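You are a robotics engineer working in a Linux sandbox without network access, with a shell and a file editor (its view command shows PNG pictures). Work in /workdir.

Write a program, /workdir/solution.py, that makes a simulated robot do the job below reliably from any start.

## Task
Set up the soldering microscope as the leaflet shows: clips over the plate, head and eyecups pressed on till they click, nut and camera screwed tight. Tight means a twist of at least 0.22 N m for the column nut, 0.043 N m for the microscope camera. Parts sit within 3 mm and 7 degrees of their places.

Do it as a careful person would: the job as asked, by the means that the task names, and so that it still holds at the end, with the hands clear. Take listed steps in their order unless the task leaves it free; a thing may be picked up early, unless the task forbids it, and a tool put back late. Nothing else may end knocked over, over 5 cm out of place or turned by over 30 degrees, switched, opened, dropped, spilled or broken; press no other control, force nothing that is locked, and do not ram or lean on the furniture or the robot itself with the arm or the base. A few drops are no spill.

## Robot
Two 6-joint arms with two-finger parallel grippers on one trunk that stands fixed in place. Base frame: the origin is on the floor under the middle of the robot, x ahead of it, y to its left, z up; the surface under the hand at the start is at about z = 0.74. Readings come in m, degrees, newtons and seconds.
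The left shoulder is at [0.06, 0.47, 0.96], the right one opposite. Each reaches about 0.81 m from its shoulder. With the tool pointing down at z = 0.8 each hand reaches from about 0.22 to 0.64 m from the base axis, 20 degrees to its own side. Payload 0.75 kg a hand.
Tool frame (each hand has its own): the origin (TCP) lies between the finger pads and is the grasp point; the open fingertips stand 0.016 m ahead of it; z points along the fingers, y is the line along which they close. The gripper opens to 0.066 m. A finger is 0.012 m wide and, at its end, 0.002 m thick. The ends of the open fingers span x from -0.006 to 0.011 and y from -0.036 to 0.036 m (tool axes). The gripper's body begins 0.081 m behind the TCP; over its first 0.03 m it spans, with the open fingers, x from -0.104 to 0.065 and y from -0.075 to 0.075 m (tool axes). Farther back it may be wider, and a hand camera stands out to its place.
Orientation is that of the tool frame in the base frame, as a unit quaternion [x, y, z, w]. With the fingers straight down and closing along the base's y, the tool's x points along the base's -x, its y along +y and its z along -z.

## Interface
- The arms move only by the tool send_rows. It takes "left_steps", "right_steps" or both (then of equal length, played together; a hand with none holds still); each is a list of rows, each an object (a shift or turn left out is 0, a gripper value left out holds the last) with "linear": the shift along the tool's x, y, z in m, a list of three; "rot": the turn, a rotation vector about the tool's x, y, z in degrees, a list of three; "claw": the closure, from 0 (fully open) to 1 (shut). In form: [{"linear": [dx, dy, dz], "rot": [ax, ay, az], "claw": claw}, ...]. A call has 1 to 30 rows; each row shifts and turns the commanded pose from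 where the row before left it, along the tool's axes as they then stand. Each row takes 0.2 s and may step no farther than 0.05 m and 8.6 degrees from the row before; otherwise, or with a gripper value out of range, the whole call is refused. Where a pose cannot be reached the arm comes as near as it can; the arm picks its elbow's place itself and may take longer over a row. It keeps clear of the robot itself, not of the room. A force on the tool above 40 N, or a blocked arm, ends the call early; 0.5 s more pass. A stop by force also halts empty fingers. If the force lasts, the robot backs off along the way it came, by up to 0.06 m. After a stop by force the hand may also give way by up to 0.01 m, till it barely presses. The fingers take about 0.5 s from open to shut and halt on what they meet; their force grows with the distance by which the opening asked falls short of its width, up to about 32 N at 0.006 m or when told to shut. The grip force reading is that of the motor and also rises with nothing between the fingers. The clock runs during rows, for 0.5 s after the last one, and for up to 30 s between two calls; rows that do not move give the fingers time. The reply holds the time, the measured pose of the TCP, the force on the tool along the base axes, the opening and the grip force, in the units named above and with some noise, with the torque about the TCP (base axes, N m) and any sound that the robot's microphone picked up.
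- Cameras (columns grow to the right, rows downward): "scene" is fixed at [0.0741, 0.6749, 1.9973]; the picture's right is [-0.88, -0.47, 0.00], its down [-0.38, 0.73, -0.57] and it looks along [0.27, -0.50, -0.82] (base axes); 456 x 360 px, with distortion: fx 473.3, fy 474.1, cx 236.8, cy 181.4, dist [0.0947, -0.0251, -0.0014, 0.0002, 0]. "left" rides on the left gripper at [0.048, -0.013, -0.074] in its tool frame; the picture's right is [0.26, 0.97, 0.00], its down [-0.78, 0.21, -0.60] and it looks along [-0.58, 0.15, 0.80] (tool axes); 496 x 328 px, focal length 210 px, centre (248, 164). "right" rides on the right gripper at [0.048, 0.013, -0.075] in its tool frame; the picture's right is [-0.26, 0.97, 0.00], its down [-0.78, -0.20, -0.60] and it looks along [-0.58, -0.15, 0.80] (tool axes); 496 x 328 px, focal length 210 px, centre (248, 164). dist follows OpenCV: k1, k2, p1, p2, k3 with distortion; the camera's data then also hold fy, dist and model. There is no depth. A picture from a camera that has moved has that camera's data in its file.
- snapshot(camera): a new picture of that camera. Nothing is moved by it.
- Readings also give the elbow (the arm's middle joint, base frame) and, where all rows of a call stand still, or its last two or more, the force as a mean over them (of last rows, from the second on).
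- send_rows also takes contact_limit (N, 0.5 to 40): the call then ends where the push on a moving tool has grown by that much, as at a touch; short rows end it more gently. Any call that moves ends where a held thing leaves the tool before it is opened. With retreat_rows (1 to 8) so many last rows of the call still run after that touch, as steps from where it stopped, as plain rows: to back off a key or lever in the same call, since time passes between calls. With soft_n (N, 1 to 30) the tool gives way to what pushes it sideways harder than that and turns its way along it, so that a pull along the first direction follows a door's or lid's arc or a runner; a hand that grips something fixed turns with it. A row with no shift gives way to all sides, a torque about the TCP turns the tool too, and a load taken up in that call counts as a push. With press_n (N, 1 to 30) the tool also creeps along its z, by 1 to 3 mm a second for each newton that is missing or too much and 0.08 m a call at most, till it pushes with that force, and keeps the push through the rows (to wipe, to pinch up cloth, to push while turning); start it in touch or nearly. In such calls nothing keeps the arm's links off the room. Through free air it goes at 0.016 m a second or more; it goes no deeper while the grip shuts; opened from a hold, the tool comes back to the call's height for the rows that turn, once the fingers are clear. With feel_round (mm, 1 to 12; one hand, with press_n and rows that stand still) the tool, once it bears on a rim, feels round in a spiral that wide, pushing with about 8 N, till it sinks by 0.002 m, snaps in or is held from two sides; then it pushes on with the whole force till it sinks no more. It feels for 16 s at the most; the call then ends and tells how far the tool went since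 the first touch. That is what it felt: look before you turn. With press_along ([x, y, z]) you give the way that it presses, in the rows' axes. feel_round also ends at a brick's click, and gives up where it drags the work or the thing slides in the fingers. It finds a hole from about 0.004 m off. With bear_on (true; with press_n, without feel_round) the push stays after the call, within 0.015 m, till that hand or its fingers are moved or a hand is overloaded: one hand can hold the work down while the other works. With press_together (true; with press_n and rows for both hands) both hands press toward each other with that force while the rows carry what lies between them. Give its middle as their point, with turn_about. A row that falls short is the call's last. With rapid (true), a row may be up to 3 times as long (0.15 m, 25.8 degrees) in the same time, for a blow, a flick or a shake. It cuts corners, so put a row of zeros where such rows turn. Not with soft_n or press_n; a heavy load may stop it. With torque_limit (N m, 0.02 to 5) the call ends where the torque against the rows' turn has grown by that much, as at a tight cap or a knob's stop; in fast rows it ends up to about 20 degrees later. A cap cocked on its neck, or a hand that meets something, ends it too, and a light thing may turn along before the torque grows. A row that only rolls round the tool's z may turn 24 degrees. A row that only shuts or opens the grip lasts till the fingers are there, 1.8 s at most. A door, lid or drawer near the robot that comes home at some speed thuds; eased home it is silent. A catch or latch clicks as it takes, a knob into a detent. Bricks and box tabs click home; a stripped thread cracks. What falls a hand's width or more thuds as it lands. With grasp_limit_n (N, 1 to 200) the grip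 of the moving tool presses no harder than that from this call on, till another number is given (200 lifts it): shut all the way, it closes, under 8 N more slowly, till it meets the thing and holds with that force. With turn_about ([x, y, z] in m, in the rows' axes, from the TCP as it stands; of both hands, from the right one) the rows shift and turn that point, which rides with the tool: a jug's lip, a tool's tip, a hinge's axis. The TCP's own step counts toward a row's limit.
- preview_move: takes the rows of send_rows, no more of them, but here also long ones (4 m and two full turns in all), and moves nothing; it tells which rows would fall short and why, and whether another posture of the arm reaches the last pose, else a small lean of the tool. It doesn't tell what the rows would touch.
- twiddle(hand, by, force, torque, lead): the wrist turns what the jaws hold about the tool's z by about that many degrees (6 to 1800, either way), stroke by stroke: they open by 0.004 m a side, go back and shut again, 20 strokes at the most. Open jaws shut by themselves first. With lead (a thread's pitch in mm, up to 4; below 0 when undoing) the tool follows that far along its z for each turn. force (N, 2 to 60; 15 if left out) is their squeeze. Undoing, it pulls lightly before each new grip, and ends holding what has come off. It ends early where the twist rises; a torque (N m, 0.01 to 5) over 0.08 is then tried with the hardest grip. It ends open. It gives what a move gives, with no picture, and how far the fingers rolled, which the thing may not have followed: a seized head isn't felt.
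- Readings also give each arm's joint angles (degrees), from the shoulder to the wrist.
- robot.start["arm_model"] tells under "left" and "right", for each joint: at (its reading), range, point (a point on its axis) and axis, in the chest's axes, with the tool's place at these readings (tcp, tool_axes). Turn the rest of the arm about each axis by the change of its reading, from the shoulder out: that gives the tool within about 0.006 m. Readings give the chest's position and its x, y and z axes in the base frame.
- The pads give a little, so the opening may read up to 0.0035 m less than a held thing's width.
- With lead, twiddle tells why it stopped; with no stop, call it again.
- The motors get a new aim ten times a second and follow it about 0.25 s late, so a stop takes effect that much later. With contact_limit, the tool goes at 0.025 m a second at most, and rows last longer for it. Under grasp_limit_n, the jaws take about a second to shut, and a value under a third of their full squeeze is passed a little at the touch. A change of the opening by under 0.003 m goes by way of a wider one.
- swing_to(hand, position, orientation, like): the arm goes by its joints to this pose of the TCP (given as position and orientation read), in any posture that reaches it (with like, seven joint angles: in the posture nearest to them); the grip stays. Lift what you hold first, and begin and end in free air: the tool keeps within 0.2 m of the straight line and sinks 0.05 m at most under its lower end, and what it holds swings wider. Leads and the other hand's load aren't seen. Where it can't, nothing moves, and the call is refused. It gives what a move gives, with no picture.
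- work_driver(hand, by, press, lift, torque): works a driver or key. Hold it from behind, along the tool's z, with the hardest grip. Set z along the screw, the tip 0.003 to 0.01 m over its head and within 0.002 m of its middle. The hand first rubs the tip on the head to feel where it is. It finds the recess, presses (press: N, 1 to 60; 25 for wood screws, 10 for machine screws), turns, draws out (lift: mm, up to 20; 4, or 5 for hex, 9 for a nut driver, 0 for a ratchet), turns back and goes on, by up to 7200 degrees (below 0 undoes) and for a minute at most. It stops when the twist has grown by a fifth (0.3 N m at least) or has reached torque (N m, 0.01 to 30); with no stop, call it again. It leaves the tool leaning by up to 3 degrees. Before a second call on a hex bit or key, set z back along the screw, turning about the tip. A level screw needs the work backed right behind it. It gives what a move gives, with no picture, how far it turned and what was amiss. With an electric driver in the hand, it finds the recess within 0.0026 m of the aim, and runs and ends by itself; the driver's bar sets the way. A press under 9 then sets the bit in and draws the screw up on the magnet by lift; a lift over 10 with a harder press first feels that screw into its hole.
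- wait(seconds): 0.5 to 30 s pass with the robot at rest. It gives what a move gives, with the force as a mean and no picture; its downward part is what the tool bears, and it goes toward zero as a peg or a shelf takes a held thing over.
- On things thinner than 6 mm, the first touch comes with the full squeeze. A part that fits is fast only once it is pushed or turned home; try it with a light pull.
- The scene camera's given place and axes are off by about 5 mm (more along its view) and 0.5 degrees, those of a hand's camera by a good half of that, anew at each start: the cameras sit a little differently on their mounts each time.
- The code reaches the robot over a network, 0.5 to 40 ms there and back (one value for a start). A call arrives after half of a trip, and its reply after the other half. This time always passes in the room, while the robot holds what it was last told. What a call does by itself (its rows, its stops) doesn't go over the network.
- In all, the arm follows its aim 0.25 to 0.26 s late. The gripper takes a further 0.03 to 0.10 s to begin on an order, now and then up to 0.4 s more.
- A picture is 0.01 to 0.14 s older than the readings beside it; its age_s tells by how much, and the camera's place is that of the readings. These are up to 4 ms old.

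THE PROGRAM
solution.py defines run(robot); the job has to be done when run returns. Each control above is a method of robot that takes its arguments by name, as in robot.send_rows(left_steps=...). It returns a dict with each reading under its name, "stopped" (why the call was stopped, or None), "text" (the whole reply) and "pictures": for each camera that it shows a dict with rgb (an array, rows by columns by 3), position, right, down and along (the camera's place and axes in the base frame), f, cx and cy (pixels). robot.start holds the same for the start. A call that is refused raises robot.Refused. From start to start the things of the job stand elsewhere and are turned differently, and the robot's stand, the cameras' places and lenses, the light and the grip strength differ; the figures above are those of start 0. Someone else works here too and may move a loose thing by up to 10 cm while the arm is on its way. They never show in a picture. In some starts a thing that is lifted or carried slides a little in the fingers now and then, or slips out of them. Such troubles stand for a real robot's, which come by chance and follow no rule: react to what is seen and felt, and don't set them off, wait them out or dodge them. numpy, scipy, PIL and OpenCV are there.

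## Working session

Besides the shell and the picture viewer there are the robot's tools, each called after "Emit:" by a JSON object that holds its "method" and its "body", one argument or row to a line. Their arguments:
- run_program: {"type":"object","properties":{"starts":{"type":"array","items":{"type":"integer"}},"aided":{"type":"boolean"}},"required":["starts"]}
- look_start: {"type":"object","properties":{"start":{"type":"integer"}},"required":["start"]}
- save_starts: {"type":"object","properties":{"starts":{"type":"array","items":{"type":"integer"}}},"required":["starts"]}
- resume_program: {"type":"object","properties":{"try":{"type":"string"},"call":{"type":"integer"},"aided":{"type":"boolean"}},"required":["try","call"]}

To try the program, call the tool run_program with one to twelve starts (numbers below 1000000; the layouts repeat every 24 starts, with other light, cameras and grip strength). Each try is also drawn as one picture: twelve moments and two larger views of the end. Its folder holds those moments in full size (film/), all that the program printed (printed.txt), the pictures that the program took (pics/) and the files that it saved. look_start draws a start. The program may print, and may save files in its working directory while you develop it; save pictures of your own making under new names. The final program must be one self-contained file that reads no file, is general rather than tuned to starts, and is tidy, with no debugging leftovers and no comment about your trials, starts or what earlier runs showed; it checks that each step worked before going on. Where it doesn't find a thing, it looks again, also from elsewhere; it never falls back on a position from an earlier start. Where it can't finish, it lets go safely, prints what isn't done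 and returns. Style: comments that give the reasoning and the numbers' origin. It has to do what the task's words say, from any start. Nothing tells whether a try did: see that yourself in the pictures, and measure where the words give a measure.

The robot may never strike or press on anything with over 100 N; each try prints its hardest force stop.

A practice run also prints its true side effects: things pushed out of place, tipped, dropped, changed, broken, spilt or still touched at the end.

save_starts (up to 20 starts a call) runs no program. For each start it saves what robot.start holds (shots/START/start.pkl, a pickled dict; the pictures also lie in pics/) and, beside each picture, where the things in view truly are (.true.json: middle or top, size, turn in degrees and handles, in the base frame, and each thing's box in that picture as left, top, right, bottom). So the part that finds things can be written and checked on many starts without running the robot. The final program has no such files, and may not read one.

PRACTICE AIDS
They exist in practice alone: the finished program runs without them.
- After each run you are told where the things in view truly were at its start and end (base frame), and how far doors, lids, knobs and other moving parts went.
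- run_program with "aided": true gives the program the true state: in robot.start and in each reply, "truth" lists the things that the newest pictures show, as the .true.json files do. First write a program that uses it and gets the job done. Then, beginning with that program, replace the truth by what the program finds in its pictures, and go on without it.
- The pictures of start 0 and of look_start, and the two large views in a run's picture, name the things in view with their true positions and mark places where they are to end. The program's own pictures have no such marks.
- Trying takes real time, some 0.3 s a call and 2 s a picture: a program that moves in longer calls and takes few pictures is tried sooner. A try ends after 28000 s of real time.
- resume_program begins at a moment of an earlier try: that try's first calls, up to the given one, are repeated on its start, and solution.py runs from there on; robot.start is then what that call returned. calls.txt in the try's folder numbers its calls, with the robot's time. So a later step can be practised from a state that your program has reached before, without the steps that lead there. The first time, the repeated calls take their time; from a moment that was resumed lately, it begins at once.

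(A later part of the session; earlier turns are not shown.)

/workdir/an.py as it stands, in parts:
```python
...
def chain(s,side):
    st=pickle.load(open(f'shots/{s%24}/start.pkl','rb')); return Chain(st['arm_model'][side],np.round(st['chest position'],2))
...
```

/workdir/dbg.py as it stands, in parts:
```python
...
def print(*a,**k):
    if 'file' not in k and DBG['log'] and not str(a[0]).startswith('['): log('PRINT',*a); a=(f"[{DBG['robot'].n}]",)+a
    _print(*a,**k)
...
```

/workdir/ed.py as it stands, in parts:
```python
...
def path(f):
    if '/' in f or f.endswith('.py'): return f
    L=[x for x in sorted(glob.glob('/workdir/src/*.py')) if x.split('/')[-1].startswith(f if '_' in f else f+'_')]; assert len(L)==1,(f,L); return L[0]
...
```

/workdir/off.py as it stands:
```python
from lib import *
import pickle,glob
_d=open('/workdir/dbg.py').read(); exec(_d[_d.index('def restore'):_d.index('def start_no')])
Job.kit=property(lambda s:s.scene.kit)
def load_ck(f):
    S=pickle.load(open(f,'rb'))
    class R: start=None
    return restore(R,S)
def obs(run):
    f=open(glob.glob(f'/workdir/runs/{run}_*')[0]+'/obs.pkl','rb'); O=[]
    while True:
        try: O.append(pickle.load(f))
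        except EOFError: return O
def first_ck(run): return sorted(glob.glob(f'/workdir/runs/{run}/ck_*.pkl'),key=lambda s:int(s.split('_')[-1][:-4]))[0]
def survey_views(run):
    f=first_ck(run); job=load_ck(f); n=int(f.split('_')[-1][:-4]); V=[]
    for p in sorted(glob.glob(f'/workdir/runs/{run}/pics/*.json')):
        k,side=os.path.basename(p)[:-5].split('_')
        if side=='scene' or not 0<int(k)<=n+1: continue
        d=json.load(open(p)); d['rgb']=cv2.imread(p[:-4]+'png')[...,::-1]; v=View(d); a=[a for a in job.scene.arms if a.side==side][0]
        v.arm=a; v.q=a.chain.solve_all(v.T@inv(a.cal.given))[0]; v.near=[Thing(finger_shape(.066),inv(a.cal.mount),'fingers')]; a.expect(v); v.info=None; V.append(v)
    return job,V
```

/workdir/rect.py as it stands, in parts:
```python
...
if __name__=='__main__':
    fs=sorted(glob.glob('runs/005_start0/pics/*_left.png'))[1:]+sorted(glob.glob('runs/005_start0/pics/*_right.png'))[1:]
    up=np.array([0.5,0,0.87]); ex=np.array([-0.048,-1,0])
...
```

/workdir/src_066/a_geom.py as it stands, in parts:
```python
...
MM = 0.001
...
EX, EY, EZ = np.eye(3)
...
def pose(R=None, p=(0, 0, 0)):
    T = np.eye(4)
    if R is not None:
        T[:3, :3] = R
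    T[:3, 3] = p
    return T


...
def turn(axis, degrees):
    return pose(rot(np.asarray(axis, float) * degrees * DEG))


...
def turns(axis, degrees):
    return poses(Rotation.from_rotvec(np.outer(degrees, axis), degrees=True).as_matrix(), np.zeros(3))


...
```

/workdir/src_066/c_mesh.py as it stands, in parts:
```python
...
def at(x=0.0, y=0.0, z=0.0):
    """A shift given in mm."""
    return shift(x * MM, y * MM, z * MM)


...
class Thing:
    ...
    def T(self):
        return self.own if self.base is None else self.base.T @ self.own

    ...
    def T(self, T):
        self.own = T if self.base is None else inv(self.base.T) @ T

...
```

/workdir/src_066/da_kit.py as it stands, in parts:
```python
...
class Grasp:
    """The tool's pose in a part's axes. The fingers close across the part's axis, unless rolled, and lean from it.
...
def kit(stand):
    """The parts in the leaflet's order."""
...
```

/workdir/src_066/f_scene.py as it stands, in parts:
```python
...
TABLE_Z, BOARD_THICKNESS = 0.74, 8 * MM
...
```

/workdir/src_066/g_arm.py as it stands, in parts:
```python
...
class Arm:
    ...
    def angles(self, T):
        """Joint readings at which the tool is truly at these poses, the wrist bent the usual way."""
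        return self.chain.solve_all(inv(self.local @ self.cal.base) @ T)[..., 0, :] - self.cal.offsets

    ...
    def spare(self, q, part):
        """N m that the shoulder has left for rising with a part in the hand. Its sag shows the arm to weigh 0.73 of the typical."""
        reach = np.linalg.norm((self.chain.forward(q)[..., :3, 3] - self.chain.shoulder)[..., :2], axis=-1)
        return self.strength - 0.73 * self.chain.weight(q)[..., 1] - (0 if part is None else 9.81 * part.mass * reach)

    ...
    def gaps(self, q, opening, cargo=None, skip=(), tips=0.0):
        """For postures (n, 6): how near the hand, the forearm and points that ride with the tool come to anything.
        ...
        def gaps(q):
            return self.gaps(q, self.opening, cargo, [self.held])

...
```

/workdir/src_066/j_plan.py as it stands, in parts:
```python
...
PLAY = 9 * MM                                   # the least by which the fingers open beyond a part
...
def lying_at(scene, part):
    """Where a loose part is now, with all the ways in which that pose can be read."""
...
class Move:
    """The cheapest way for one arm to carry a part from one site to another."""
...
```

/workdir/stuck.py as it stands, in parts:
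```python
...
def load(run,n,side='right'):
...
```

```bash
cd /workdir && head -3 runs/067_start151/calls.txt | cut -c1-300; grep -n -i "click\|snap\|stopped" runs/067_start151/calls.txt | grep -v snapshot | cut -c1-200 | head -20; ls runs/067_start151/pics | grep png | sort -n | tr '\n' ' ' | sed 's/_right.png/r/g;s/_left.png/l/g'; echo; cat stuck.py; cat go.sh res.sh x3.py
```

```text
1 3.1 s swing_to
2 6.2 s send_rows
3 7.0 s swing_to
000l 000r 000_scene.png 006_scene.png 010l 012l 015l 022r 024r 028r 032r 034r 037r 039r 042r 044r 047r 049r 051r 058l 060l 062l 065l 067l 070l 072l 076l 078l 080l 083l 085l 087l 090l 092l 098r 100r 103r 105r 107r 109r 114r 120l 122l 126l 128l 133l 137l 139l 143l 147l 151l 153l 159l 164l 166l 170l 174l 178l 182l 184l 196l 200l 203l 207l 209l 213l 215l 218l 222l 226l 228l 230l 236r 238r 244l 246l 252l 254l 263l 266l 268l 273l 277l 282r 284r 294r 297r 299r 304r 308r 311r 315r 321l 323l 329l 333l 335l 340l 344l 348l 349l 350l 354l 356l 359l 361l 367r 373l 375l 378l 380l 385l 388l 390l 397l 401l 406l 408l 416l 421l 423l 427l 431l 436l 438l 444l 448l 450l 454l 458l 462l 464l 473l 482l 490l 498l 507l 516l 524l 533l 542l 551l 560l 569l 577l 586l 595l 604l 612l 630l 644l 651l 653l 658l 661l 663l 667l 671l 677r 679r 686r 689r 691r 695r 700r 705r 707r 711r 712r 716r 719r 722r 724r 734r 737r 739r 741r 745r 750r 752r 760r 763r 765r 768r 770r 772r 774r 777r 779r 781r 783r 786r 788r 790r 792r 795r 798r 800r 802r 805r 807r 809r 811r 813r 817r 819r 822r 824r 826r 828r 831r 833r 835r 837r 840r 843r 845r 847r 850r 852r 854r 858r 859r 863r 865r 872r 875r 877r 882r 887r 891r 892r 897r 899r 906r 909r 911r 916r 920r 921r 925r 927r 937r 940r 942r 945r 949r 954r 959r 961r 967r 970r 972r 975r 979r 983r 987r 989r 995r 998r 1000r 1005r 1010r 1015r 1017r 1022r 1025r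 1027r 1032r 1036r 1041l 1043l 1050l 1065l 1078l 1091l 1105l 1119l 1132l 1139l 1140l 1145l 1150l 
from off import *
import time
np.set_printoptions(precision=1,suppress=True,linewidth=200)
def load(run,n,side='right'):
    f=open(f'runs/{run}/obs.pkl','rb')
    while True:
        o=pickle.load(f)
        if o['n']>=n: break
    cks=[c for c in sorted(glob.glob(f'runs/{run}/ck_*.pkl'),key=lambda s:int(s.split('_')[-1][:-4])) if int(c.split('_')[-1][:-4])<=n]
    job=load_ck(cks[-1]); sc=job.scene; K=job.kit
    for p in K: p.fasten(None)
    sc.stand.T=o['stand']; sc.parts=[]
    for p,(T,ins,m) in zip(K,o['parts']):
        p.T=T
        if m: p.fasten(p.parent)
        if ins: sc.parts.append(p)
    for a in sc.arms: a.q=a.parking; a.local=np.eye(4)
    arm=[a for a in sc.arms if a.side==side][0]
    arm.q=arm.angles(o['prior']@inv(o['mount'])); arm.opening=o['opening']; arm.held=None if o['held'] is None else K[o['held']]; arm.hold=o['hold']
    return job,arm
#!/bin/bash
# go.sh driver.py 'RESUME expr' 'STEPS expr'
./build.sh dbg_common.py dbg.py $1 && printf "\nRESUME=$2\nSTEPS=$3\n" >> solution.py
#!/bin/bash
# res.sh driver try call steps
./go.sh $1 "'/workdir/runs/$2/ck_$3.pkl'" "$4"
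def run(robot):
    job=begin(robot,RESUME)
    try:
        if not RESUME:
            job.survey(); say('survey',len(job.scene.parts)); checkpoint(job,'survey')
        if len(STEPS) and STEPS[0]==0:
            for p in job.scene.parts[:]: job.pursue(p,fetching,6)
            checkpoint(job,'fetched')
        for _ in range(24):
            L=[job.kit[k] for k in STEPS if not job.kit[k].done]
            if not L: break
            p=L[0]; job.pursue(p,next_move,30)
            if not p.done: say('GIVEN UP',p.name); break
            flush_images(); checkpoint(job,p.name)
        job.leave()
    except Exception: say(traceback.format_exc()[-400:])
    flush_images(); report(job); say('END',[p.name for p in job.kit if not p.done],f"real {time.time()-DBG['t0']:.0f}s cpu {time.process_time():.0f}s")
```

```bash
cd /workdir && cat > pp.py <<'E'
import sys,glob,cv2,numpy as np,os
r=sys.argv[1]
ims=[]
for n in sys.argv[2:]:
    f=glob.glob(f'runs/{r}/pics/{int(n):03d}_*.png')[0]
    a=cv2.imread(f); cv2.putText(a,os.path.basename(f),(5,20),0,.6,(0,255,255),2); ims.append(a)
while len(ims)%4: ims.append(ims[-1]*0)
a=np.vstack([np.hstack(ims[i:i+4]) for i in range(0,len(ims),4)])
cv2.imwrite('v/b.jpg',(255*(a/255.)**.7).astype('u1'))
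E
python pp.py 067_start151 734 737 739 745 750 752 760 763 765 770 777 786 795 805 813 817 819 822 828 835 843 847 850 852 854 858 859 863; sed -n '730,862p' runs/067_start151/calls.txt | awk '{printf "%s:%s ",$1,substr($4,1,4)} END{print ""}'
```

```text
730:send 731:snap 732:send 733:snap 734:send 735:send 736:snap 737:send 738:snap 739:send 740:snap 741:send 742:snap 743:send 744:send 745:snap 746:send 747:snap 748:send 749:snap 750:send 751:snap 752:send 753:send 754:snap 755:send 756:snap 757:send 758:snap 759:send 760:snap 761:wait 762:snap 763:send 764:swin 765:send 766:snap 767:send 768:snap 769:send 770:send 771:snap 772:send 773:snap 774:send 775:snap 776:send 777:snap 778:send 779:send 780:snap 781:send 782:snap 783:send 784:snap 785:send 786:snap 787:send 788:send 789:snap 790:send 791:snap 792:send 793:snap 794:send 795:snap 796:send 797:send 798:snap 799:send 800:snap 801:send 802:snap 803:send 804:send 805:send 806:snap 807:snap 808:swin 809:send 810:send 811:snap 812:send 813:snap 814:send 815:send 816:send 817:send 818:send 819:send 820:snap 821:swin 822:send 823:snap 824:send 825:snap 826:send 827:send 828:send 829:send 830:snap 831:send 832:send 833:send 834:send 835:snap 836:send 837:send 838:send 839:snap 840:snap 841:swin 842:send 843:send 844:snap 845:send 846:snap 847:send 848:send 849:send 850:send 851:send 852:send 853:snap 854:swin 855:send 856:snap 857:send 858:snap 859:send 860:send 861:send 862:send 
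```

View /workdir/v/b.jpg

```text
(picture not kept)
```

```bash
cd /workdir && cat > t91.py <<'E'
import sys,pickle,glob,re
for d in sorted(sum([glob.glob(f'runs/{a}*/log.txt') for a in sys.argv[1:]],[])):
    cur=None; snap=None; plan=''
    for l in open(d):
        if 'PLAN' in l: cur='microscope head' in l; plan=l if cur else plan
        if cur and 'heard' in l and ('snap' in l or 'click' in l) and snap is None: snap=int(re.findall(r'\d+',l)[0])
    if snap is None: continue
    f=open(d[:-7]+'obs.pkl','rb'); H=[]; last={}
    while True:
        try: o=pickle.load(f)
        except EOFError: break
        for x in o['truth']: last[x['name']]=x
        if snap-8<o['n']<snap+16: H.append(f"{'*' if o['n']>snap else ''}{last['zoom body']['yaw']+90:.0f}/{last['microscope head']['yaw']+90:.0f}")
        if o['n']>snap+16: break
    print(d[5:-8],plan.split('head')[1].strip()[:48],'|',*H)
E
timeout 100 python t91.py 065 064 | cut -c1-200
```

```text
064_start100 right cost 0.6 lean 10 rank 0 final True 0s | 0/0 -1/0 *-1/0 *-1/0 *-1/0 *-1/0
064_start101 right cost 1.2 lean 10 rank 0 final True 0s | -1/0 *-2/-1 *-2/-1 *-2/-1 *-2/-1
064_start102 right cost 0.7 lean 10 rank 0 final True 0s | 0/0 *0/-2 *1/0 *0/-1 *0/-1 *0/-1
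064_start103 right cost 2.5 lean 30 rank 1 final True 0s | 0/1 *0/-1 *1/1 *1/1 *1/1 *1/1
064_start104 left cost 2.5 lean 30 rank 0 final True 0s | -1/0 *-3/-5 *1/-2 *1/-1 *3/1 *3/1
064_start105 right cost 2.4 lean 30 rank 1 final True 0s | 0/0 0/0 *0/0 *0/0 *0/0 *0/0
064_start96 right cost 0.9 lean 0 rank 1 final True 0s | 0/0 *0/0 *0/0 *0/0 *0/0
064_start97 right cost 1.2 lean 20 rank 0 final True 0s | 0/0 *0/-1 *1/0 *1/0 *1/0 *1/0
064_start98 right cost 1.3 lean 20 rank 0 final True 0s | 0/1 *0/0 *0/0 *0/0 *0/0
064_start99 right cost 1.1 lean -10 rank 0 final True 0s | -2/0 *-2/0 *-2/0 *-2/0 *-2/0
065_start106 right cost 0.1 lean 0 rank 0 final True 0s | 1/0 *1/0 *1/0 *1/0 *1/0
065_start107 right cost 2.2 lean 30 rank 0 final True 0s | 1/1 *-1/1 *-1/1 *-1/1 *-1/1
065_start108 right cost 0.7 lean 10 rank 0 final True 0s | -2/-1 *-2/-4 *0/-1 *0/-1 *0/-1 *0/-1
065_start109 left cost 6.2 lean 40 rank 1 final True 0s | 1/1 *1/1 *1/1 *1/1 *1/1
065_start110 right cost 0.7 lean 10 rank 0 final True 0s | -1/5 *-1/4 *-2/2 *-2/2 *-2/3 *-2/3 *-2/3
065_start111 left cost 1.6 lean 20 rank 0 final True 0s | -1/1 *-1/1 *-1/1 *-1/1 *-1/1
065_start112 right cost 0.2 lean 0 rank 0 final True 0s | 0/-6 *1/-6 *3/-3 *3/-1 *3/0 *3/0 *3/0
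065_start113 right cost 1.0 lean 10 rank 0 final True 0s | -2/-1 -2/-1 *-2/-1 *-2/-1 *-2/-1 *-2/-1
065_start115 right cost 1.9 lean -10 rank 0 final True 0s | 1/1 1/2 *1/2 *2/2 *2/2 *2/2
065_start116 right cost 2.0 lean 30 rank 0 final True 0s | -1/2 -1/2 -1/2 *-1/1 *-1/1 *-1/1 *-1/1
065_start118 right cost 1.2 lean 20 rank 0 final True 0s | 0/0 *-1/-2 *0/-1 *0/-1 *0/-1 *0/-1
065_start119 right cost 4.6 lean 30 rank 1 final True 0s | 0/1 *0/-1 *1/1 *1/1 *1/1 *1/1 *1/1
```

```bash
cd /workdir && cat off.py | head -20; ls runs/064_start102/ | tr '\n' ' '; grep -n "CHECK\|checkpoint" runs/064_start102/log.txt | head -8; cat > t92.py <<'E'
from stuck import *
cks=sorted(glob.glob('runs/064_start102/ck_*.pkl'),key=lambda s:int(s.split('_')[-1][:-4]))
for c in cks:
    job=load_ck(c)
    if job.kit[4].done: break
sc=job.scene; K=job.kit; p=K[5]
print(c,sc.stand.T[:3,3]*1000,p.T[:3,3]*1000,K[8].middle*1000)
for a in sc.arms: a.q=a.parking; a.local=np.eye(4)
z=p.T[2,3]
for x,y in ((.583,.074),(.595,.03),(.607,.001),(.62,0),(.64,0)):
    out=[]
    for yaw in (116,100,85):
        p.T=pose(turn(EZ,yaw)[:3,:3],[x,y,TABLE_Z]); t=time.time()
        s=lying_at(sc,p); m=Move(s,s,sc.arms)
        out.append((round(m.cost,1),)+((m.arm.side,m.grasp.lean,m.grasp.side,m.grasp.rank) if m.cost<np.inf else ()))
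    print(x,y,out)
E
timeout 200 python t92.py; grep -n "def angles" -A22 src/g_arm.py; grep -n "def room" -A8 src/g_arm.py; grep -n "def gaps" -A25 src/g_arm.py; grep -n "COLLAR =" -A4 src/d_shapes.py;  grep -n "HEAD =" -B6 -A8 src/d_shapes.py
```

```text
from lib import *
import pickle,glob
_d=open('/workdir/dbg.py').read(); exec(_d[_d.index('def restore'):_d.index('def start_no')])
Job.kit=property(lambda s:s.scene.kit)
def load_ck(f):
    S=pickle.load(open(f,'rb'))
    class R: start=None
    return restore(R,S)
def obs(run):
    f=open(glob.glob(f'/workdir/runs/{run}_*')[0]+'/obs.pkl','rb'); O=[]
    while True:
        try: O.append(pickle.load(f))
        except EOFError: return O
def first_ck(run): return sorted(glob.glob(f'/workdir/runs/{run}/ck_*.pkl'),key=lambda s:int(s.split('_')[-1][:-4]))[0]
def survey_views(run):
    f=first_ck(run); job=load_ck(f); n=int(f.split('_')[-1][:-4]); V=[]
    for p in sorted(glob.glob(f'/workdir/runs/{run}/pics/*.json')):
        k,side=os.path.basename(p)[:-5].split('_')
        if side=='scene' or not 0<int(k)<=n+1: continue
        d=json.load(open(p)); d['rgb']=cv2.imread(p[:-4]+'png')[...,::-1]; v=View(d); a=[a for a in job.scene.arms if a.side==side][0]
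calls.txt ck_1005.pkl ck_115.pkl ck_143.pkl ck_276.pkl ck_279.pkl ck_309.pkl ck_334.pkl ck_383.pkl ck_613.pkl ck_637.pkl ck_704.pkl ck_737.pkl ck_764.pkl ck_791.pkl ck_819.pkl ck_846.pkl ck_874.pkl ck_90.pkl film film.png im_1005.jpg im_115.jpg im_143.jpg im_195.jpg im_228.jpg im_259.jpg im_276.jpg im_279.jpg im_309.jpg im_334.jpg im_362.jpg im_383.jpg im_416.jpg im_491.jpg im_581.jpg im_613.jpg im_637.jpg im_667.jpg im_701.jpg im_704.jpg im_737.jpg im_764.jpg im_791.jpg im_819.jpg im_846.jpg im_874.jpg im_905.jpg im_998.jpg log.txt obs.pkl pics printed.txt solution.py 2:[90] CHECKPOINT survey real 272s cpu 48s
3:[90] CHECKPOINT fetched real 283s cpu 51s
31:[115] CHECKPOINT stage plate real 312s cpu 53s
63:[143] CHECKPOINT stage clip real 345s cpu 55s
183:[276] CHECKPOINT stage clip real 510s cpu 76s
186:[279] CHECKPOINT stage clip real 513s cpu 76s
218:[309] CHECKPOINT long spacer real 553s cpu 78s
248:[334] CHECKPOINT focus arm real 582s cpu 80s
runs/064_start102/ck_334.pkl [395.5 -11.8 748. ] [587.5  60.4 740.3] [ 633.9 -144.2  766.4]
0.583 0.074 [(np.float64(20.4), 'left', np.int64(40), 45, 10), (np.float64(11.5), 'left', np.int64(30), 0, 0), (np.float64(10.5), 'left', np.int64(-20), 0, 0)]
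0.595 0.03 [(np.float64(29.7), 'left', np.int64(45), 15, 10), (np.float64(189.4), 'left', np.int64(40), 30, 10), (np.float64(191.1), 'left', np.int64(40), 45, 10)]
0.607 0.001 [(np.float64(28.2), 'left', np.int64(40), 15, 10), (np.float64(27.1), 'left', np.int64(40), 30, 10), (np.float64(28.8), 'left', np.int64(40), 45, 10)]
0.62 0 [(inf,), (inf,), (inf,)]
0.64 0 [(inf,), (inf,), (inf,)]
144:    def angles(self, T):
145-        """Joint readings at which the tool is truly at these poses, the wrist bent the usual way."""
146-        return self.chain.solve_all(inv(self.local @ self.cal.base) @ T)[..., 0, :] - self.cal.offsets
147-
148-    def room(self, q):
149-        """Degrees left to a joint's stop or to a straight wrist, at which its rolls would race."""
150-        return np.minimum(self.chain.room(q), np.nan_to_num(np.degrees(q[..., 4]) - 8, nan=-99))
151-
152-    def look(self):
153-        view = View(self.robot.snapshot(camera=self.side)["pictures"][self.side])
154-        view.arm, view.q = self, self.q.copy()
155-        view.near = [Thing(finger_shape(self.opening), inv(self.cal.mount), "fingers")]
156-        self.expect(view)
157-        return view
158-
159-    def expect(self, view):
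160-        """Puts a view's camera where the readings have it."""
161-        view.T = self.cal.tool(view.q) @ self.cal.mount
162-        view.prior, view.info = view.T.copy(), np.linalg.inv(self.cal.doubt(view.q))
163-
164-    # -------- commands
165-
166-    def call(self, method, **arguments):
148:    def room(self, q):
149-        """Degrees left to a joint's stop or to a straight wrist, at which its rolls would race."""
150-        return np.minimum(self.chain.room(q), np.nan_to_num(np.degrees(q[..., 4]) - 8, nan=-99))
151-
152-    def look(self):
153-        view = View(self.robot.snapshot(camera=self.side)["pictures"][self.side])
154-        view.arm, view.q = self, self.q.copy()
155-        view.near = [Thing(finger_shape(self.opening), inv(self.cal.mount), "fingers")]
156-        self.expect(view)
298:    def gaps(self, q, opening, cargo=None, skip=(), tips=0.0):
299-        """For postures (n, 6): how near the hand, the forearm and points that ride with the tool come to anything.
300-        The fingertips, whose place is known best, may be granted more, most of all at the ground, which they may touch."""
301-        T, joints, _ = self.chain.frames(q + self.cal.offsets)
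302-        balls = hand_balls(round(opening, 3))
303-        if cargo is not None:
304-            balls = np.vstack([balls, np.c_[cargo, np.zeros(len(cargo))]])
305-        links = np.concatenate([np.linspace(joints[:, 2], joints[:, 4], 8, axis=1),
306-                                np.linspace(joints[:, 1], joints[:, 2], 6, axis=1)[:, 3:5]], 1)
307-        points = np.concatenate([carry(T, balls[:, :3]), links], 1)
308-        granted, radii = np.r_[tips * (balls[:, 2] > 0), np.zeros(links.shape[1])], np.r_[balls[:, 3], [32 * MM] * links.shape[1]]
309-        return self.scene.clearance(apply(self.local @ self.cal.base, points), radii, skip, granted)
310-
311-    def route(self, goal, margin=16 * MM, detours=0):
312-        """A path of readings to the goal: the shortest way over raised postures that keeps clear, else over random ones too.
313-        The margin covers the lag at full speed; a narrow way is gone slowly and does with less."""
314-        cargo = None if self.held is None else apply(self.hold, self.held.skin)
315-
316:        def gaps(q):
317-            return self.gaps(q, self.opening, cargo, [self.held])
318-
319-        def extent(a, b):
320-            return np.abs(b - a) @ [0.5, 0.45, 0.35, 0.12, 0.2, 0.08]       # how far the hand's parts go, at most
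321-
322-        nodes = [self.q, goal]
323-        for q in (self.q, goal):
324-            T = self.tool(q)
325-            inward = unit((self.chain.shoulder - T[:3, 3]) * [1, 1, 0])
326-            nodes += [self.angles(moved(T, up * EZ + back * inward))
327-                      for up, back in ((.04, 0), (.1, 0), (.2, 0), (.05, .05), (.12, .1), (.25, .15))]
328-            nodes += [np.r_[q[0], self.parking[1:3], q[3:]], np.r_[q[0], self.parking[1:]]]
329-            nodes += list(q + self.rng.uniform([-15, 0, -30, -90, -50, -90], [15, 0, 10, 90, 70, 90], (detours, 6)) * DEG)
330-        if self.spare(self.q, self.held) < 0.2:             # folding the hand inward relieves the shoulder
331-            waist, shoulder, elbow, roll, pitch, spin = self.q
332-            for raised, folded in grid([6, 14, 30], [25, 50, 75, 100]) * DEG:
333-                wrist = [roll * 0.5 ** (folded / (25 * DEG)), min(pitch + folded, 120 * DEG), spin]
334-                nodes += [np.r_[waist, shoulder - back, max(elbow - raised, 23 * DEG) + back, wrist] for back in (0, 25 * DEG)]
335-            for side, bent in grid([-85, 85], [-10, 5, 20]) * DEG:          # with no room below, it folds sideways
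336-                nodes += [np.r_[waist, shoulder - back, max(elbow + bent, 23 * DEG) + back, side, fold, spin]
337-                          for back, fold in ((0, pitch), (0, 120 * DEG), (25 * DEG, 120 * DEG))]
338-        nodes = np.array(nodes[:2] + [q for q in nodes[2:] if self.room(q) >= min(self.room(self.q), 3)])
339-        own = gaps(nodes)
340-        nodes = nodes[(own > margin) | (np.arange(len(nodes)) < 2)]
341-        length, weak = extent(nodes[:, None], nodes) + 0.03, self.spare(nodes, self.held) < 0
27:COLLAR = Shape(sleeve(11.6, 17.1, 12.2, RED, 3.6, 0.8, 1.5))
28-NUT = Shape(lathe([(4.1, 0, BLACK), (16.7, 0, BLACK), (16.7, 3, BLACK), (18.6, 3, BLACK), (18.6, 16.7, BLACK),
29-                   (4.1, 16.7, BLACK), (4.1, 0, BLACK)]))
30-LIGHT = Shape(tube(17.9, 23.6, 0, 20, BLACK), tube(17.9, 29.4, 20, 28.8, YELLOW, lead=1.5))
31-BARREL = (rod(17, 0, 35, BLACK), rod(28.2, 34.2, 80.4, WHITE, bevel=1), rod(28.5, 51.6, 69.6, BLACK),
31-BARREL = (rod(17, 0, 35, BLACK), rod(28.2, 34.2, 80.4, WHITE, bevel=1), rod(28.5, 51.6, 69.6, BLACK),
32-          lathe([(0, 78, STEEL), (17.4, 78, STEEL), (17.4, 88.6, STEEL), (16.4, 89.6, STEEL), (12.9, 89.6, GLASS), (0, 89.6, GLASS)]))
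33-KEY = block(8, 3.7, 34.5, 43.2, BLACK, at(32.6))
34-ZOOM = Shape(*BARREL, KEY)
35-POINTERS = {CLIP: (Shape(*POST), Shape(LEAF)), ZOOM: (Shape(*BARREL), Shape(KEY))}      # round bodies and what sticks out of them
36-EYE_TUBES = [at(-31.8, y, 65.1) @ turn(EY, -30) for y in (31, -31)]          # their mouths
37:HEAD = Shape(tube(17.8, 26.6, 0, 12, BLACK), block(25.9, 47, 11, 36.4, WHITE, corner=8.3, bevel=1.5),
38-             tube(12, 14.8, 33, 58.4, STEEL, at(11), 1.4),
39-             *[solid for T in EYE_TUBES
40-               for solid in (tube(12, 14.8, -20.8, 0, BLACK, T, 1.2), rod(14.8, -42, -20.8, WHITE, T))])
41-SHANK = lathe([(0, 0, STEEL), (10.6, 0, STEEL), (11.6, 1, STEEL), (11.6, 22, STEEL), (0, 22, STEEL)])
42-EYEPIECE = Shape(SHANK, rod(14.9, 21, 42.9, BLACK, bevel=0.7), rod(12.2, 40, 50, BLACK, bevel=1))
43-CUP = Shape(lathe([(12.6, 0, GREEN), (15.8, 0, GREEN), (17.8, 15, GREEN), (14.1, 15.7, GREEN), (12.6, 15.7, GREEN),
44-                   (12.6, 0, GREEN)]))
45-ADAPTER = Shape(SHANK, rod(14.9, 21, 50.4, NAVY, bevel=0.7),
```

```bash
cd /workdir && cat > t93.py <<'E'
from stuck import *
job=load_ck('runs/064_start102/ck_334.pkl'); sc=job.scene; K=job.kit; p=K[5]
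for a in sc.arms: a.q=a.parking; a.local=np.eye(4); print(a.cal.base[:3,3]*1000,np.degrees(a.cal.offsets))
arm=sc.arms[0]
for x,y in ((.611,-.012),(.625,-.012),(.64,-.012)):
    d=np.array([x,y])-arm.chain.shoulder[:2]; print('dist',np.linalg.norm(d))
    for z,r in ((7,3),(9.5,2)):
      for lean in (35,40,45,48,51):
        g=Grasp(p,10,lean,0,z,r,34.2,0)
        tools=pose(None,[x,y,TABLE_Z])@turns(EZ,np.arange(0,360,5.))@g.T
        along = [pose(None, EZ * 25 * MM * u) @ tools for u in (0.35, 1)]
        q = arm.angles(np.array([tools, tools @ at(z=-20), tools @ at(z=-45), *along]))
        room=arm.room(q); ok=np.flatnonzero(room.min(0)>0)
        if not len(ok): print(z,lean,'none',np.isfinite(q[0,:,0]).sum(),room.max(1)); continue
        k=ok[room.min(0)[ok].argmax()]
        print(z,lean,'n',len(ok),ok*5,'room',room[:,k],'gaps',np.array([arm.gaps(q[i,k][None],g.span+PLAY,skip=[p],tips=2*MM)[0] for i in range(5)])*1000,np.degrees(q[0,k]),'spare',arm.spare(q[0,k],p).round(2))
E
timeout 200 python t93.py; grep -n "def room" -A6 src/b_kin.py; grep -n "def line" -A32 src/g_arm.py; grep -n "def reach" -A16 src/g_arm.py;  grep -n "def play" -A40 src/g_arm.py; grep -n "def grip" -A14 src/g_arm.py; grep -n "class Thing" -A45 src/*.py | cut -d- -f3- | cut -c1-150
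```

```text
[  9.9 -13.2   1.1] [ 0.4  0.1  0.  -1.8  0.6  2.7]
[  7.3 -13.1  -1.5] [-0.6  0.  -0.2  2.2  0.9 -2.3]
dist 0.7320689858203255
7 35 none 72 [-6.2  2.2  9.2 -4.9 -3. ]
7 40 n 2 [315 320] room [ 0.2  6.3 12.6  1.3  3.2] gaps [ 7.2 12.1 -1.4 15.9 21.8] [-41.5  69.8  39.    3.   30.7  -4.6] spare 0.6
7 45 n 7 [305 310 315 320 325 330 335] room [3.1 8.6 6.4 4.3 6.2] gaps [ 7.   6.9 -5.2 15.7 17.8] [-41.5  66.9  47.6   3.8  20.   -5.4] spare 0.72
7 48 n 9 [300 305 310 315 320 325 330 335 340] room [3.5 7.2 5.3 4.7 6.7] gaps [ 6.9  7.6  6.7 11.7 14. ] [-38.8  66.5  50.2 -27.1  17.5  32.8] spare 0.77
7 51 n 7 [295 300 305 310 330 335 340] room [4.  5.1 4.  5.2 7.2] gaps [ -3.9  -3.  -16.2   2.1  10.8] [-44.5  66.   52.9  46.8  14.7 -55.6] spare 0.82
9.5 35 none 72 [-5.2  2.8  9.7 -4.1 -2.2]
9.5 40 n 4 [310 315 320 325] room [ 0.9  6.8 13.1  1.9  3.8] gaps [10.4 11.7 -4.1 19.2 19.8] [-41.5  69.1  39.7   3.   30.6  -4.6] spare 0.61
9.5 45 n 8 [300 305 310 315 320 325 330 335] room [3.8 9.1 6.5 4.9 6.8] gaps [10.2  6.3 -5.2 17.2 17.2] [-41.5  66.2  48.3   3.9  20.   -5.4] spare 0.73
9.5 48 n 9 [300 305 310 315 320 325 330 335 340] room [4.2 7.2 5.4 5.3 7.3] gaps [10.1  8.8  6.5 11.6 14.5] [-38.8  65.8  50.8 -27.1  17.5  32.9] spare 0.78
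9.5 51 n 7 [295 300 305 310 330 335 340] room [4.6 5.1 4.1 5.8 7.8] gaps [ -2.5   0.  -16.9   3.1  10.7] [-44.5  65.4  53.6  46.9  14.7 -55.7] spare 0.83
dist 0.7426634500229562
7 35 none 72 [-99.   -3.3   5.7 -99.  -99. ]
7 40 none 72 [-4.8  2.9  9.9 -3.5 -1.5]
7 45 none 72 [-0.2  5.9 11.5  0.9  2.9]
7 48 n 5 [310 315 320 325 330] room [1.2 5.9 2.7 2.4 4.5] gaps [ 6.9 14.3  5.4 14.9 17.9] [-40.6  68.8  45.3   2.1  17.4  -3.1] spare 0.67
7 51 n 4 [305 310 330 335] room [1.3 5.8 4.1 2.5 4.6] gaps [ 5.8 -2.5  9.9  9.6  8.2] [-37.8  68.7  47.3 -34.2  16.3  40.2] spare 0.71
9.5 35 none 72 [-99.   -2.6   6.3 -99.  -99. ]
9.5 40 none 72 [-3.9  3.5 10.4 -2.8 -0.8]
9.5 45 n 3 [315 320 325] room [0.4 6.5 8.9 1.6 3.6] gaps [10.2 16.9  7.4 16.7 20.1] [-40.6  69.6  41.3   2.   23.5  -3. ] spare 0.62
9.5 48 n 5 [310 315 320 325 330] room [1.9 5.9 2.9 3.  5.1] gaps [10.1 15.7  5.1 15.1 18.6] [-40.6  68.1  46.    2.1  17.3  -3.1] spare 0.68
9.5 51 n 4 [305 310 330 335] room [2.  5.8 4.1 3.2 5.2] gaps [ 8.5 -2.3 11.9  8.4  7.6] [-37.8  68.   48.  -34.4  16.2  40.3] spare 0.72
dist 0.7541379184207622
7 35 none 72 [-99.  -99.    0.6 -99.  -99. ]
7 40 none 72 [-99.   -2.    6.5 -99.  -99. ]
7 45 none 72 [-5.3  2.5  9.6 -4.  -1.8]
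7 48 none 72 [-2.8  4.   9.7 -1.6  0.6]
7 51 none 72 [-1.3  4.7  9.5 -0.   2.1]
9.5 35 none 72 [-99.  -99.    1.2 -99.  -99. ]
9.5 40 none 72 [-99.   -1.2   7.1 -99.  -99. ]
9.5 45 none 72 [-4.4  3.1 10.1 -3.2 -1. ]
9.5 48 none 72 [-2.   4.6 10.2 -0.8  1.3]
9.5 51 none 72 [-0.6  5.  10.1  0.6  2.8]
84:    def rooms(self, q):
85-        """Degrees left to each joint's nearer stop."""
86-        return np.nan_to_num(np.degrees(np.minimum(q - self.limits[:, 0], self.limits[:, 1] - q)), nan=-99)
87-
88:    def room(self, q):
89-        return self.rooms(q).min(-1)
254:    def line(self, T, step=15 * MM, free=True):
255-        self.play(self.straight(T, step), free=free)
256-
257-    def edge(self, by, locked=()):
258-        """Shifts the hand without some joints, and without those that would pass a stop; it tilts a little for that."""
259-        path, free = [self.q], ~np.isin(np.arange(6), locked)
260-        while len(path) <= 6:
261-            J = self.chain.jacobian(path[-1]) * np.outer([1, 1, 1, 0.04, 0.04, 0.04], free)
262-            q = path[-1] + np.clip(np.linalg.lstsq(J, np.r_[by / 6, 0, 0, 0], rcond=1e-6)[0], -5 * DEG, 5 * DEG) * free
263-            blocked = self.chain.rooms(q) < np.minimum(self.chain.rooms(path[-1]), 2)
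264-            free &= ~blocked
265-            path += [] if blocked.any() else [q]
266-        self.play(path, free=False)
267-
268-    def retreat(self, T, step, free=True):
269-        """Draws the hand back to a pose, straight if it can."""
270-        try:
271-            self.line(T, step, free)
272-        except NoWay:
273-            self.edge(T[:3, 3] - self.tool()[:3, 3])
274-
275-    def hoist(self, rise):
276-        """Lifts the held part. Where that is too much for the shoulder, elbow and wrist do it."""
277-        if self.spare(self.q, self.held) > 0:
278-            self.retreat(moved(self.tool(), rise * EZ), 8 * MM)
279-        else:
280-            self.edge(rise * EZ, locked=[1])
281-
282-    def reach(self, T, step):
283-        """A straight move that is corrected once, unless it was blocked. Returns the distance that is left."""
284-        for _ in range(2):
285-            self.line(T, step)
286-            miss = np.linalg.norm(self.tool()[:3, 3] - T[:3, 3])
282:    def reach(self, T, step):
283-        """A straight move that is corrected once, unless it was blocked. Returns the distance that is left."""
284-        for _ in range(2):
285-            self.line(T, step)
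286-            miss = np.linalg.norm(self.tool()[:3, 3] - T[:3, 3])
287-            if not 1.6 * MM < miss < 6 * MM:
288-                break
289-        return miss
290-
291-    def grip(self, opening, newtons=200):
292-        """Sets the fingers; the joints are eased first, or the jolt would set them sliding."""
293-        claw = float(np.clip(1 - opening / self.WIDEST, 0, 1))
294-        self.send(self.rows_to([self.resting()]) + [{"claw": claw}], grasp_limit_n=newtons)
295-
296-    # -------- keeping clear
297-
298-    def gaps(self, q, opening, cargo=None, skip=(), tips=0.0):
226:    def play(self, path, push=np.zeros((1, 6)), free=True):
227-        """Leads the joints along a path of readings, one a row. `push` is a torque (N m, per row and
228-        joint) that they are to exert on top. A joint with less far to go than its scatter is left in
229-        the middle of its friction, where it stays put."""
230-        path = np.atleast_2d(path)
231-        ways, way, reached = [], np.clip(push[-1] / 0.2, -1, 1), self.q
232-        for q in path:
233-            going = np.abs(q - reached) > 0.6 * Slack.SCATTER
234-            way, reached = np.where(going, np.sign(q - reached), way), np.where(going, q, reached)
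235-            ways.append(way)
236-        (weight, load), leant = self.weights(path), self.leaning
237-        self.send(self.rows_to(path - self.slack.lag(weight, load - push, np.array(ways))))
238-        if self.leaning and not leant:          # the moves that back off are let through
239-            raise Trouble(f"the {self.side} arm has touched something")
240-        if free:
241-            self.slack.learn(*self.weights(self.q), way, self.q - self.command)
242-
243-    def straight(self, T, step):
244-        """The joints' path for a straight move of the tool, `step` m a row."""
245-        here = self.tool()
246-        whole = difference(T, here)
247-        count = int(max(np.linalg.norm(whole[:3]), 0.2 * np.linalg.norm(whole[3:])) / step) + 1
248-        path = self.angles(np.array([twist(here, whole * k / count) for k in range(1, count + 1)]))
249-        if self.chain.room(path).min() < min(self.chain.room(self.q) - 0.5, 1) \
250-                or np.abs(np.diff(np.vstack([self.q, path]), axis=0)).max() > 40 * DEG:
251-            raise NoWay(f"the {self.side} arm does not reach that far")
252-        return path
253-
254-    def line(self, T, step=15 * MM, free=True):
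255-        self.play(self.straight(T, step), free=free)
256-
257-    def edge(self, by, locked=()):
258-        """Shifts the hand without some joints, and without those that would pass a stop; it tilts a little for that."""
259-        path, free = [self.q], ~np.isin(np.arange(6), locked)
260-        while len(path) <= 6:
261-            J = self.chain.jacobian(path[-1]) * np.outer([1, 1, 1, 0.04, 0.04, 0.04], free)
262-            q = path[-1] + np.clip(np.linalg.lstsq(J, np.r_[by / 6, 0, 0, 0], rcond=1e-6)[0], -5 * DEG, 5 * DEG) * free
263-            blocked = self.chain.rooms(q) < np.minimum(self.chain.rooms(path[-1]), 2)
264-            free &= ~blocked
265-            path += [] if blocked.any() else [q]
266-        self.play(path, free=False)
291:    def grip(self, opening, newtons=200):
292-        """Sets the fingers; the joints are eased first, or the jolt would set them sliding."""
293-        claw = float(np.clip(1 - opening / self.WIDEST, 0, 1))
294-        self.send(self.rows_to([self.resting()]) + [{"claw": claw}], grasp_limit_n=newtons)
295-
296-    # -------- keeping clear
297-
298-    def gaps(self, q, opening, cargo=None, skip=(), tips=0.0):
299-        """For postures (n, 6): how near the hand, the forearm and points that ride with the tool come to anything.
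300-        The fingertips, whose place is known best, may be granted more, most of all at the ground, which they may touch."""
301-        T, joints, _ = self.chain.frames(q + self.cal.offsets)
302-        balls = hand_balls(round(opening, 3))
303-        if cargo is not None:
304-            balls = np.vstack([balls, np.c_[cargo, np.zeros(len(cargo))]])
305-        links = np.concatenate([np.linspace(joints[:, 2], joints[:, 4], 8, axis=1),
src/c_mesh.py:143:class Thing:
    """A shape at a pose. One that is fastened to a base goes along with it."""

    def __init__(self, shape, T, name=""):
        self.shape, self.name, self.base, self.T = shape, name, None, T

    @property
    def T(self):
        return self.own if self.base is None else self.base.T @ self.own

    @T.setter
    def T(self, T):
        self.own = T if self.base is None else inv(self.base.T) @ T

    def fasten(self, base):
        self.base, self.T = base, self.T

    @property
    def middle(self):
        return apply(self.T, self.shape.middle)

    def bounds(self):
        half = np.abs(self.T[:3, :3]) @ self.shape.half
        return self.middle - half, self.middle + half
```

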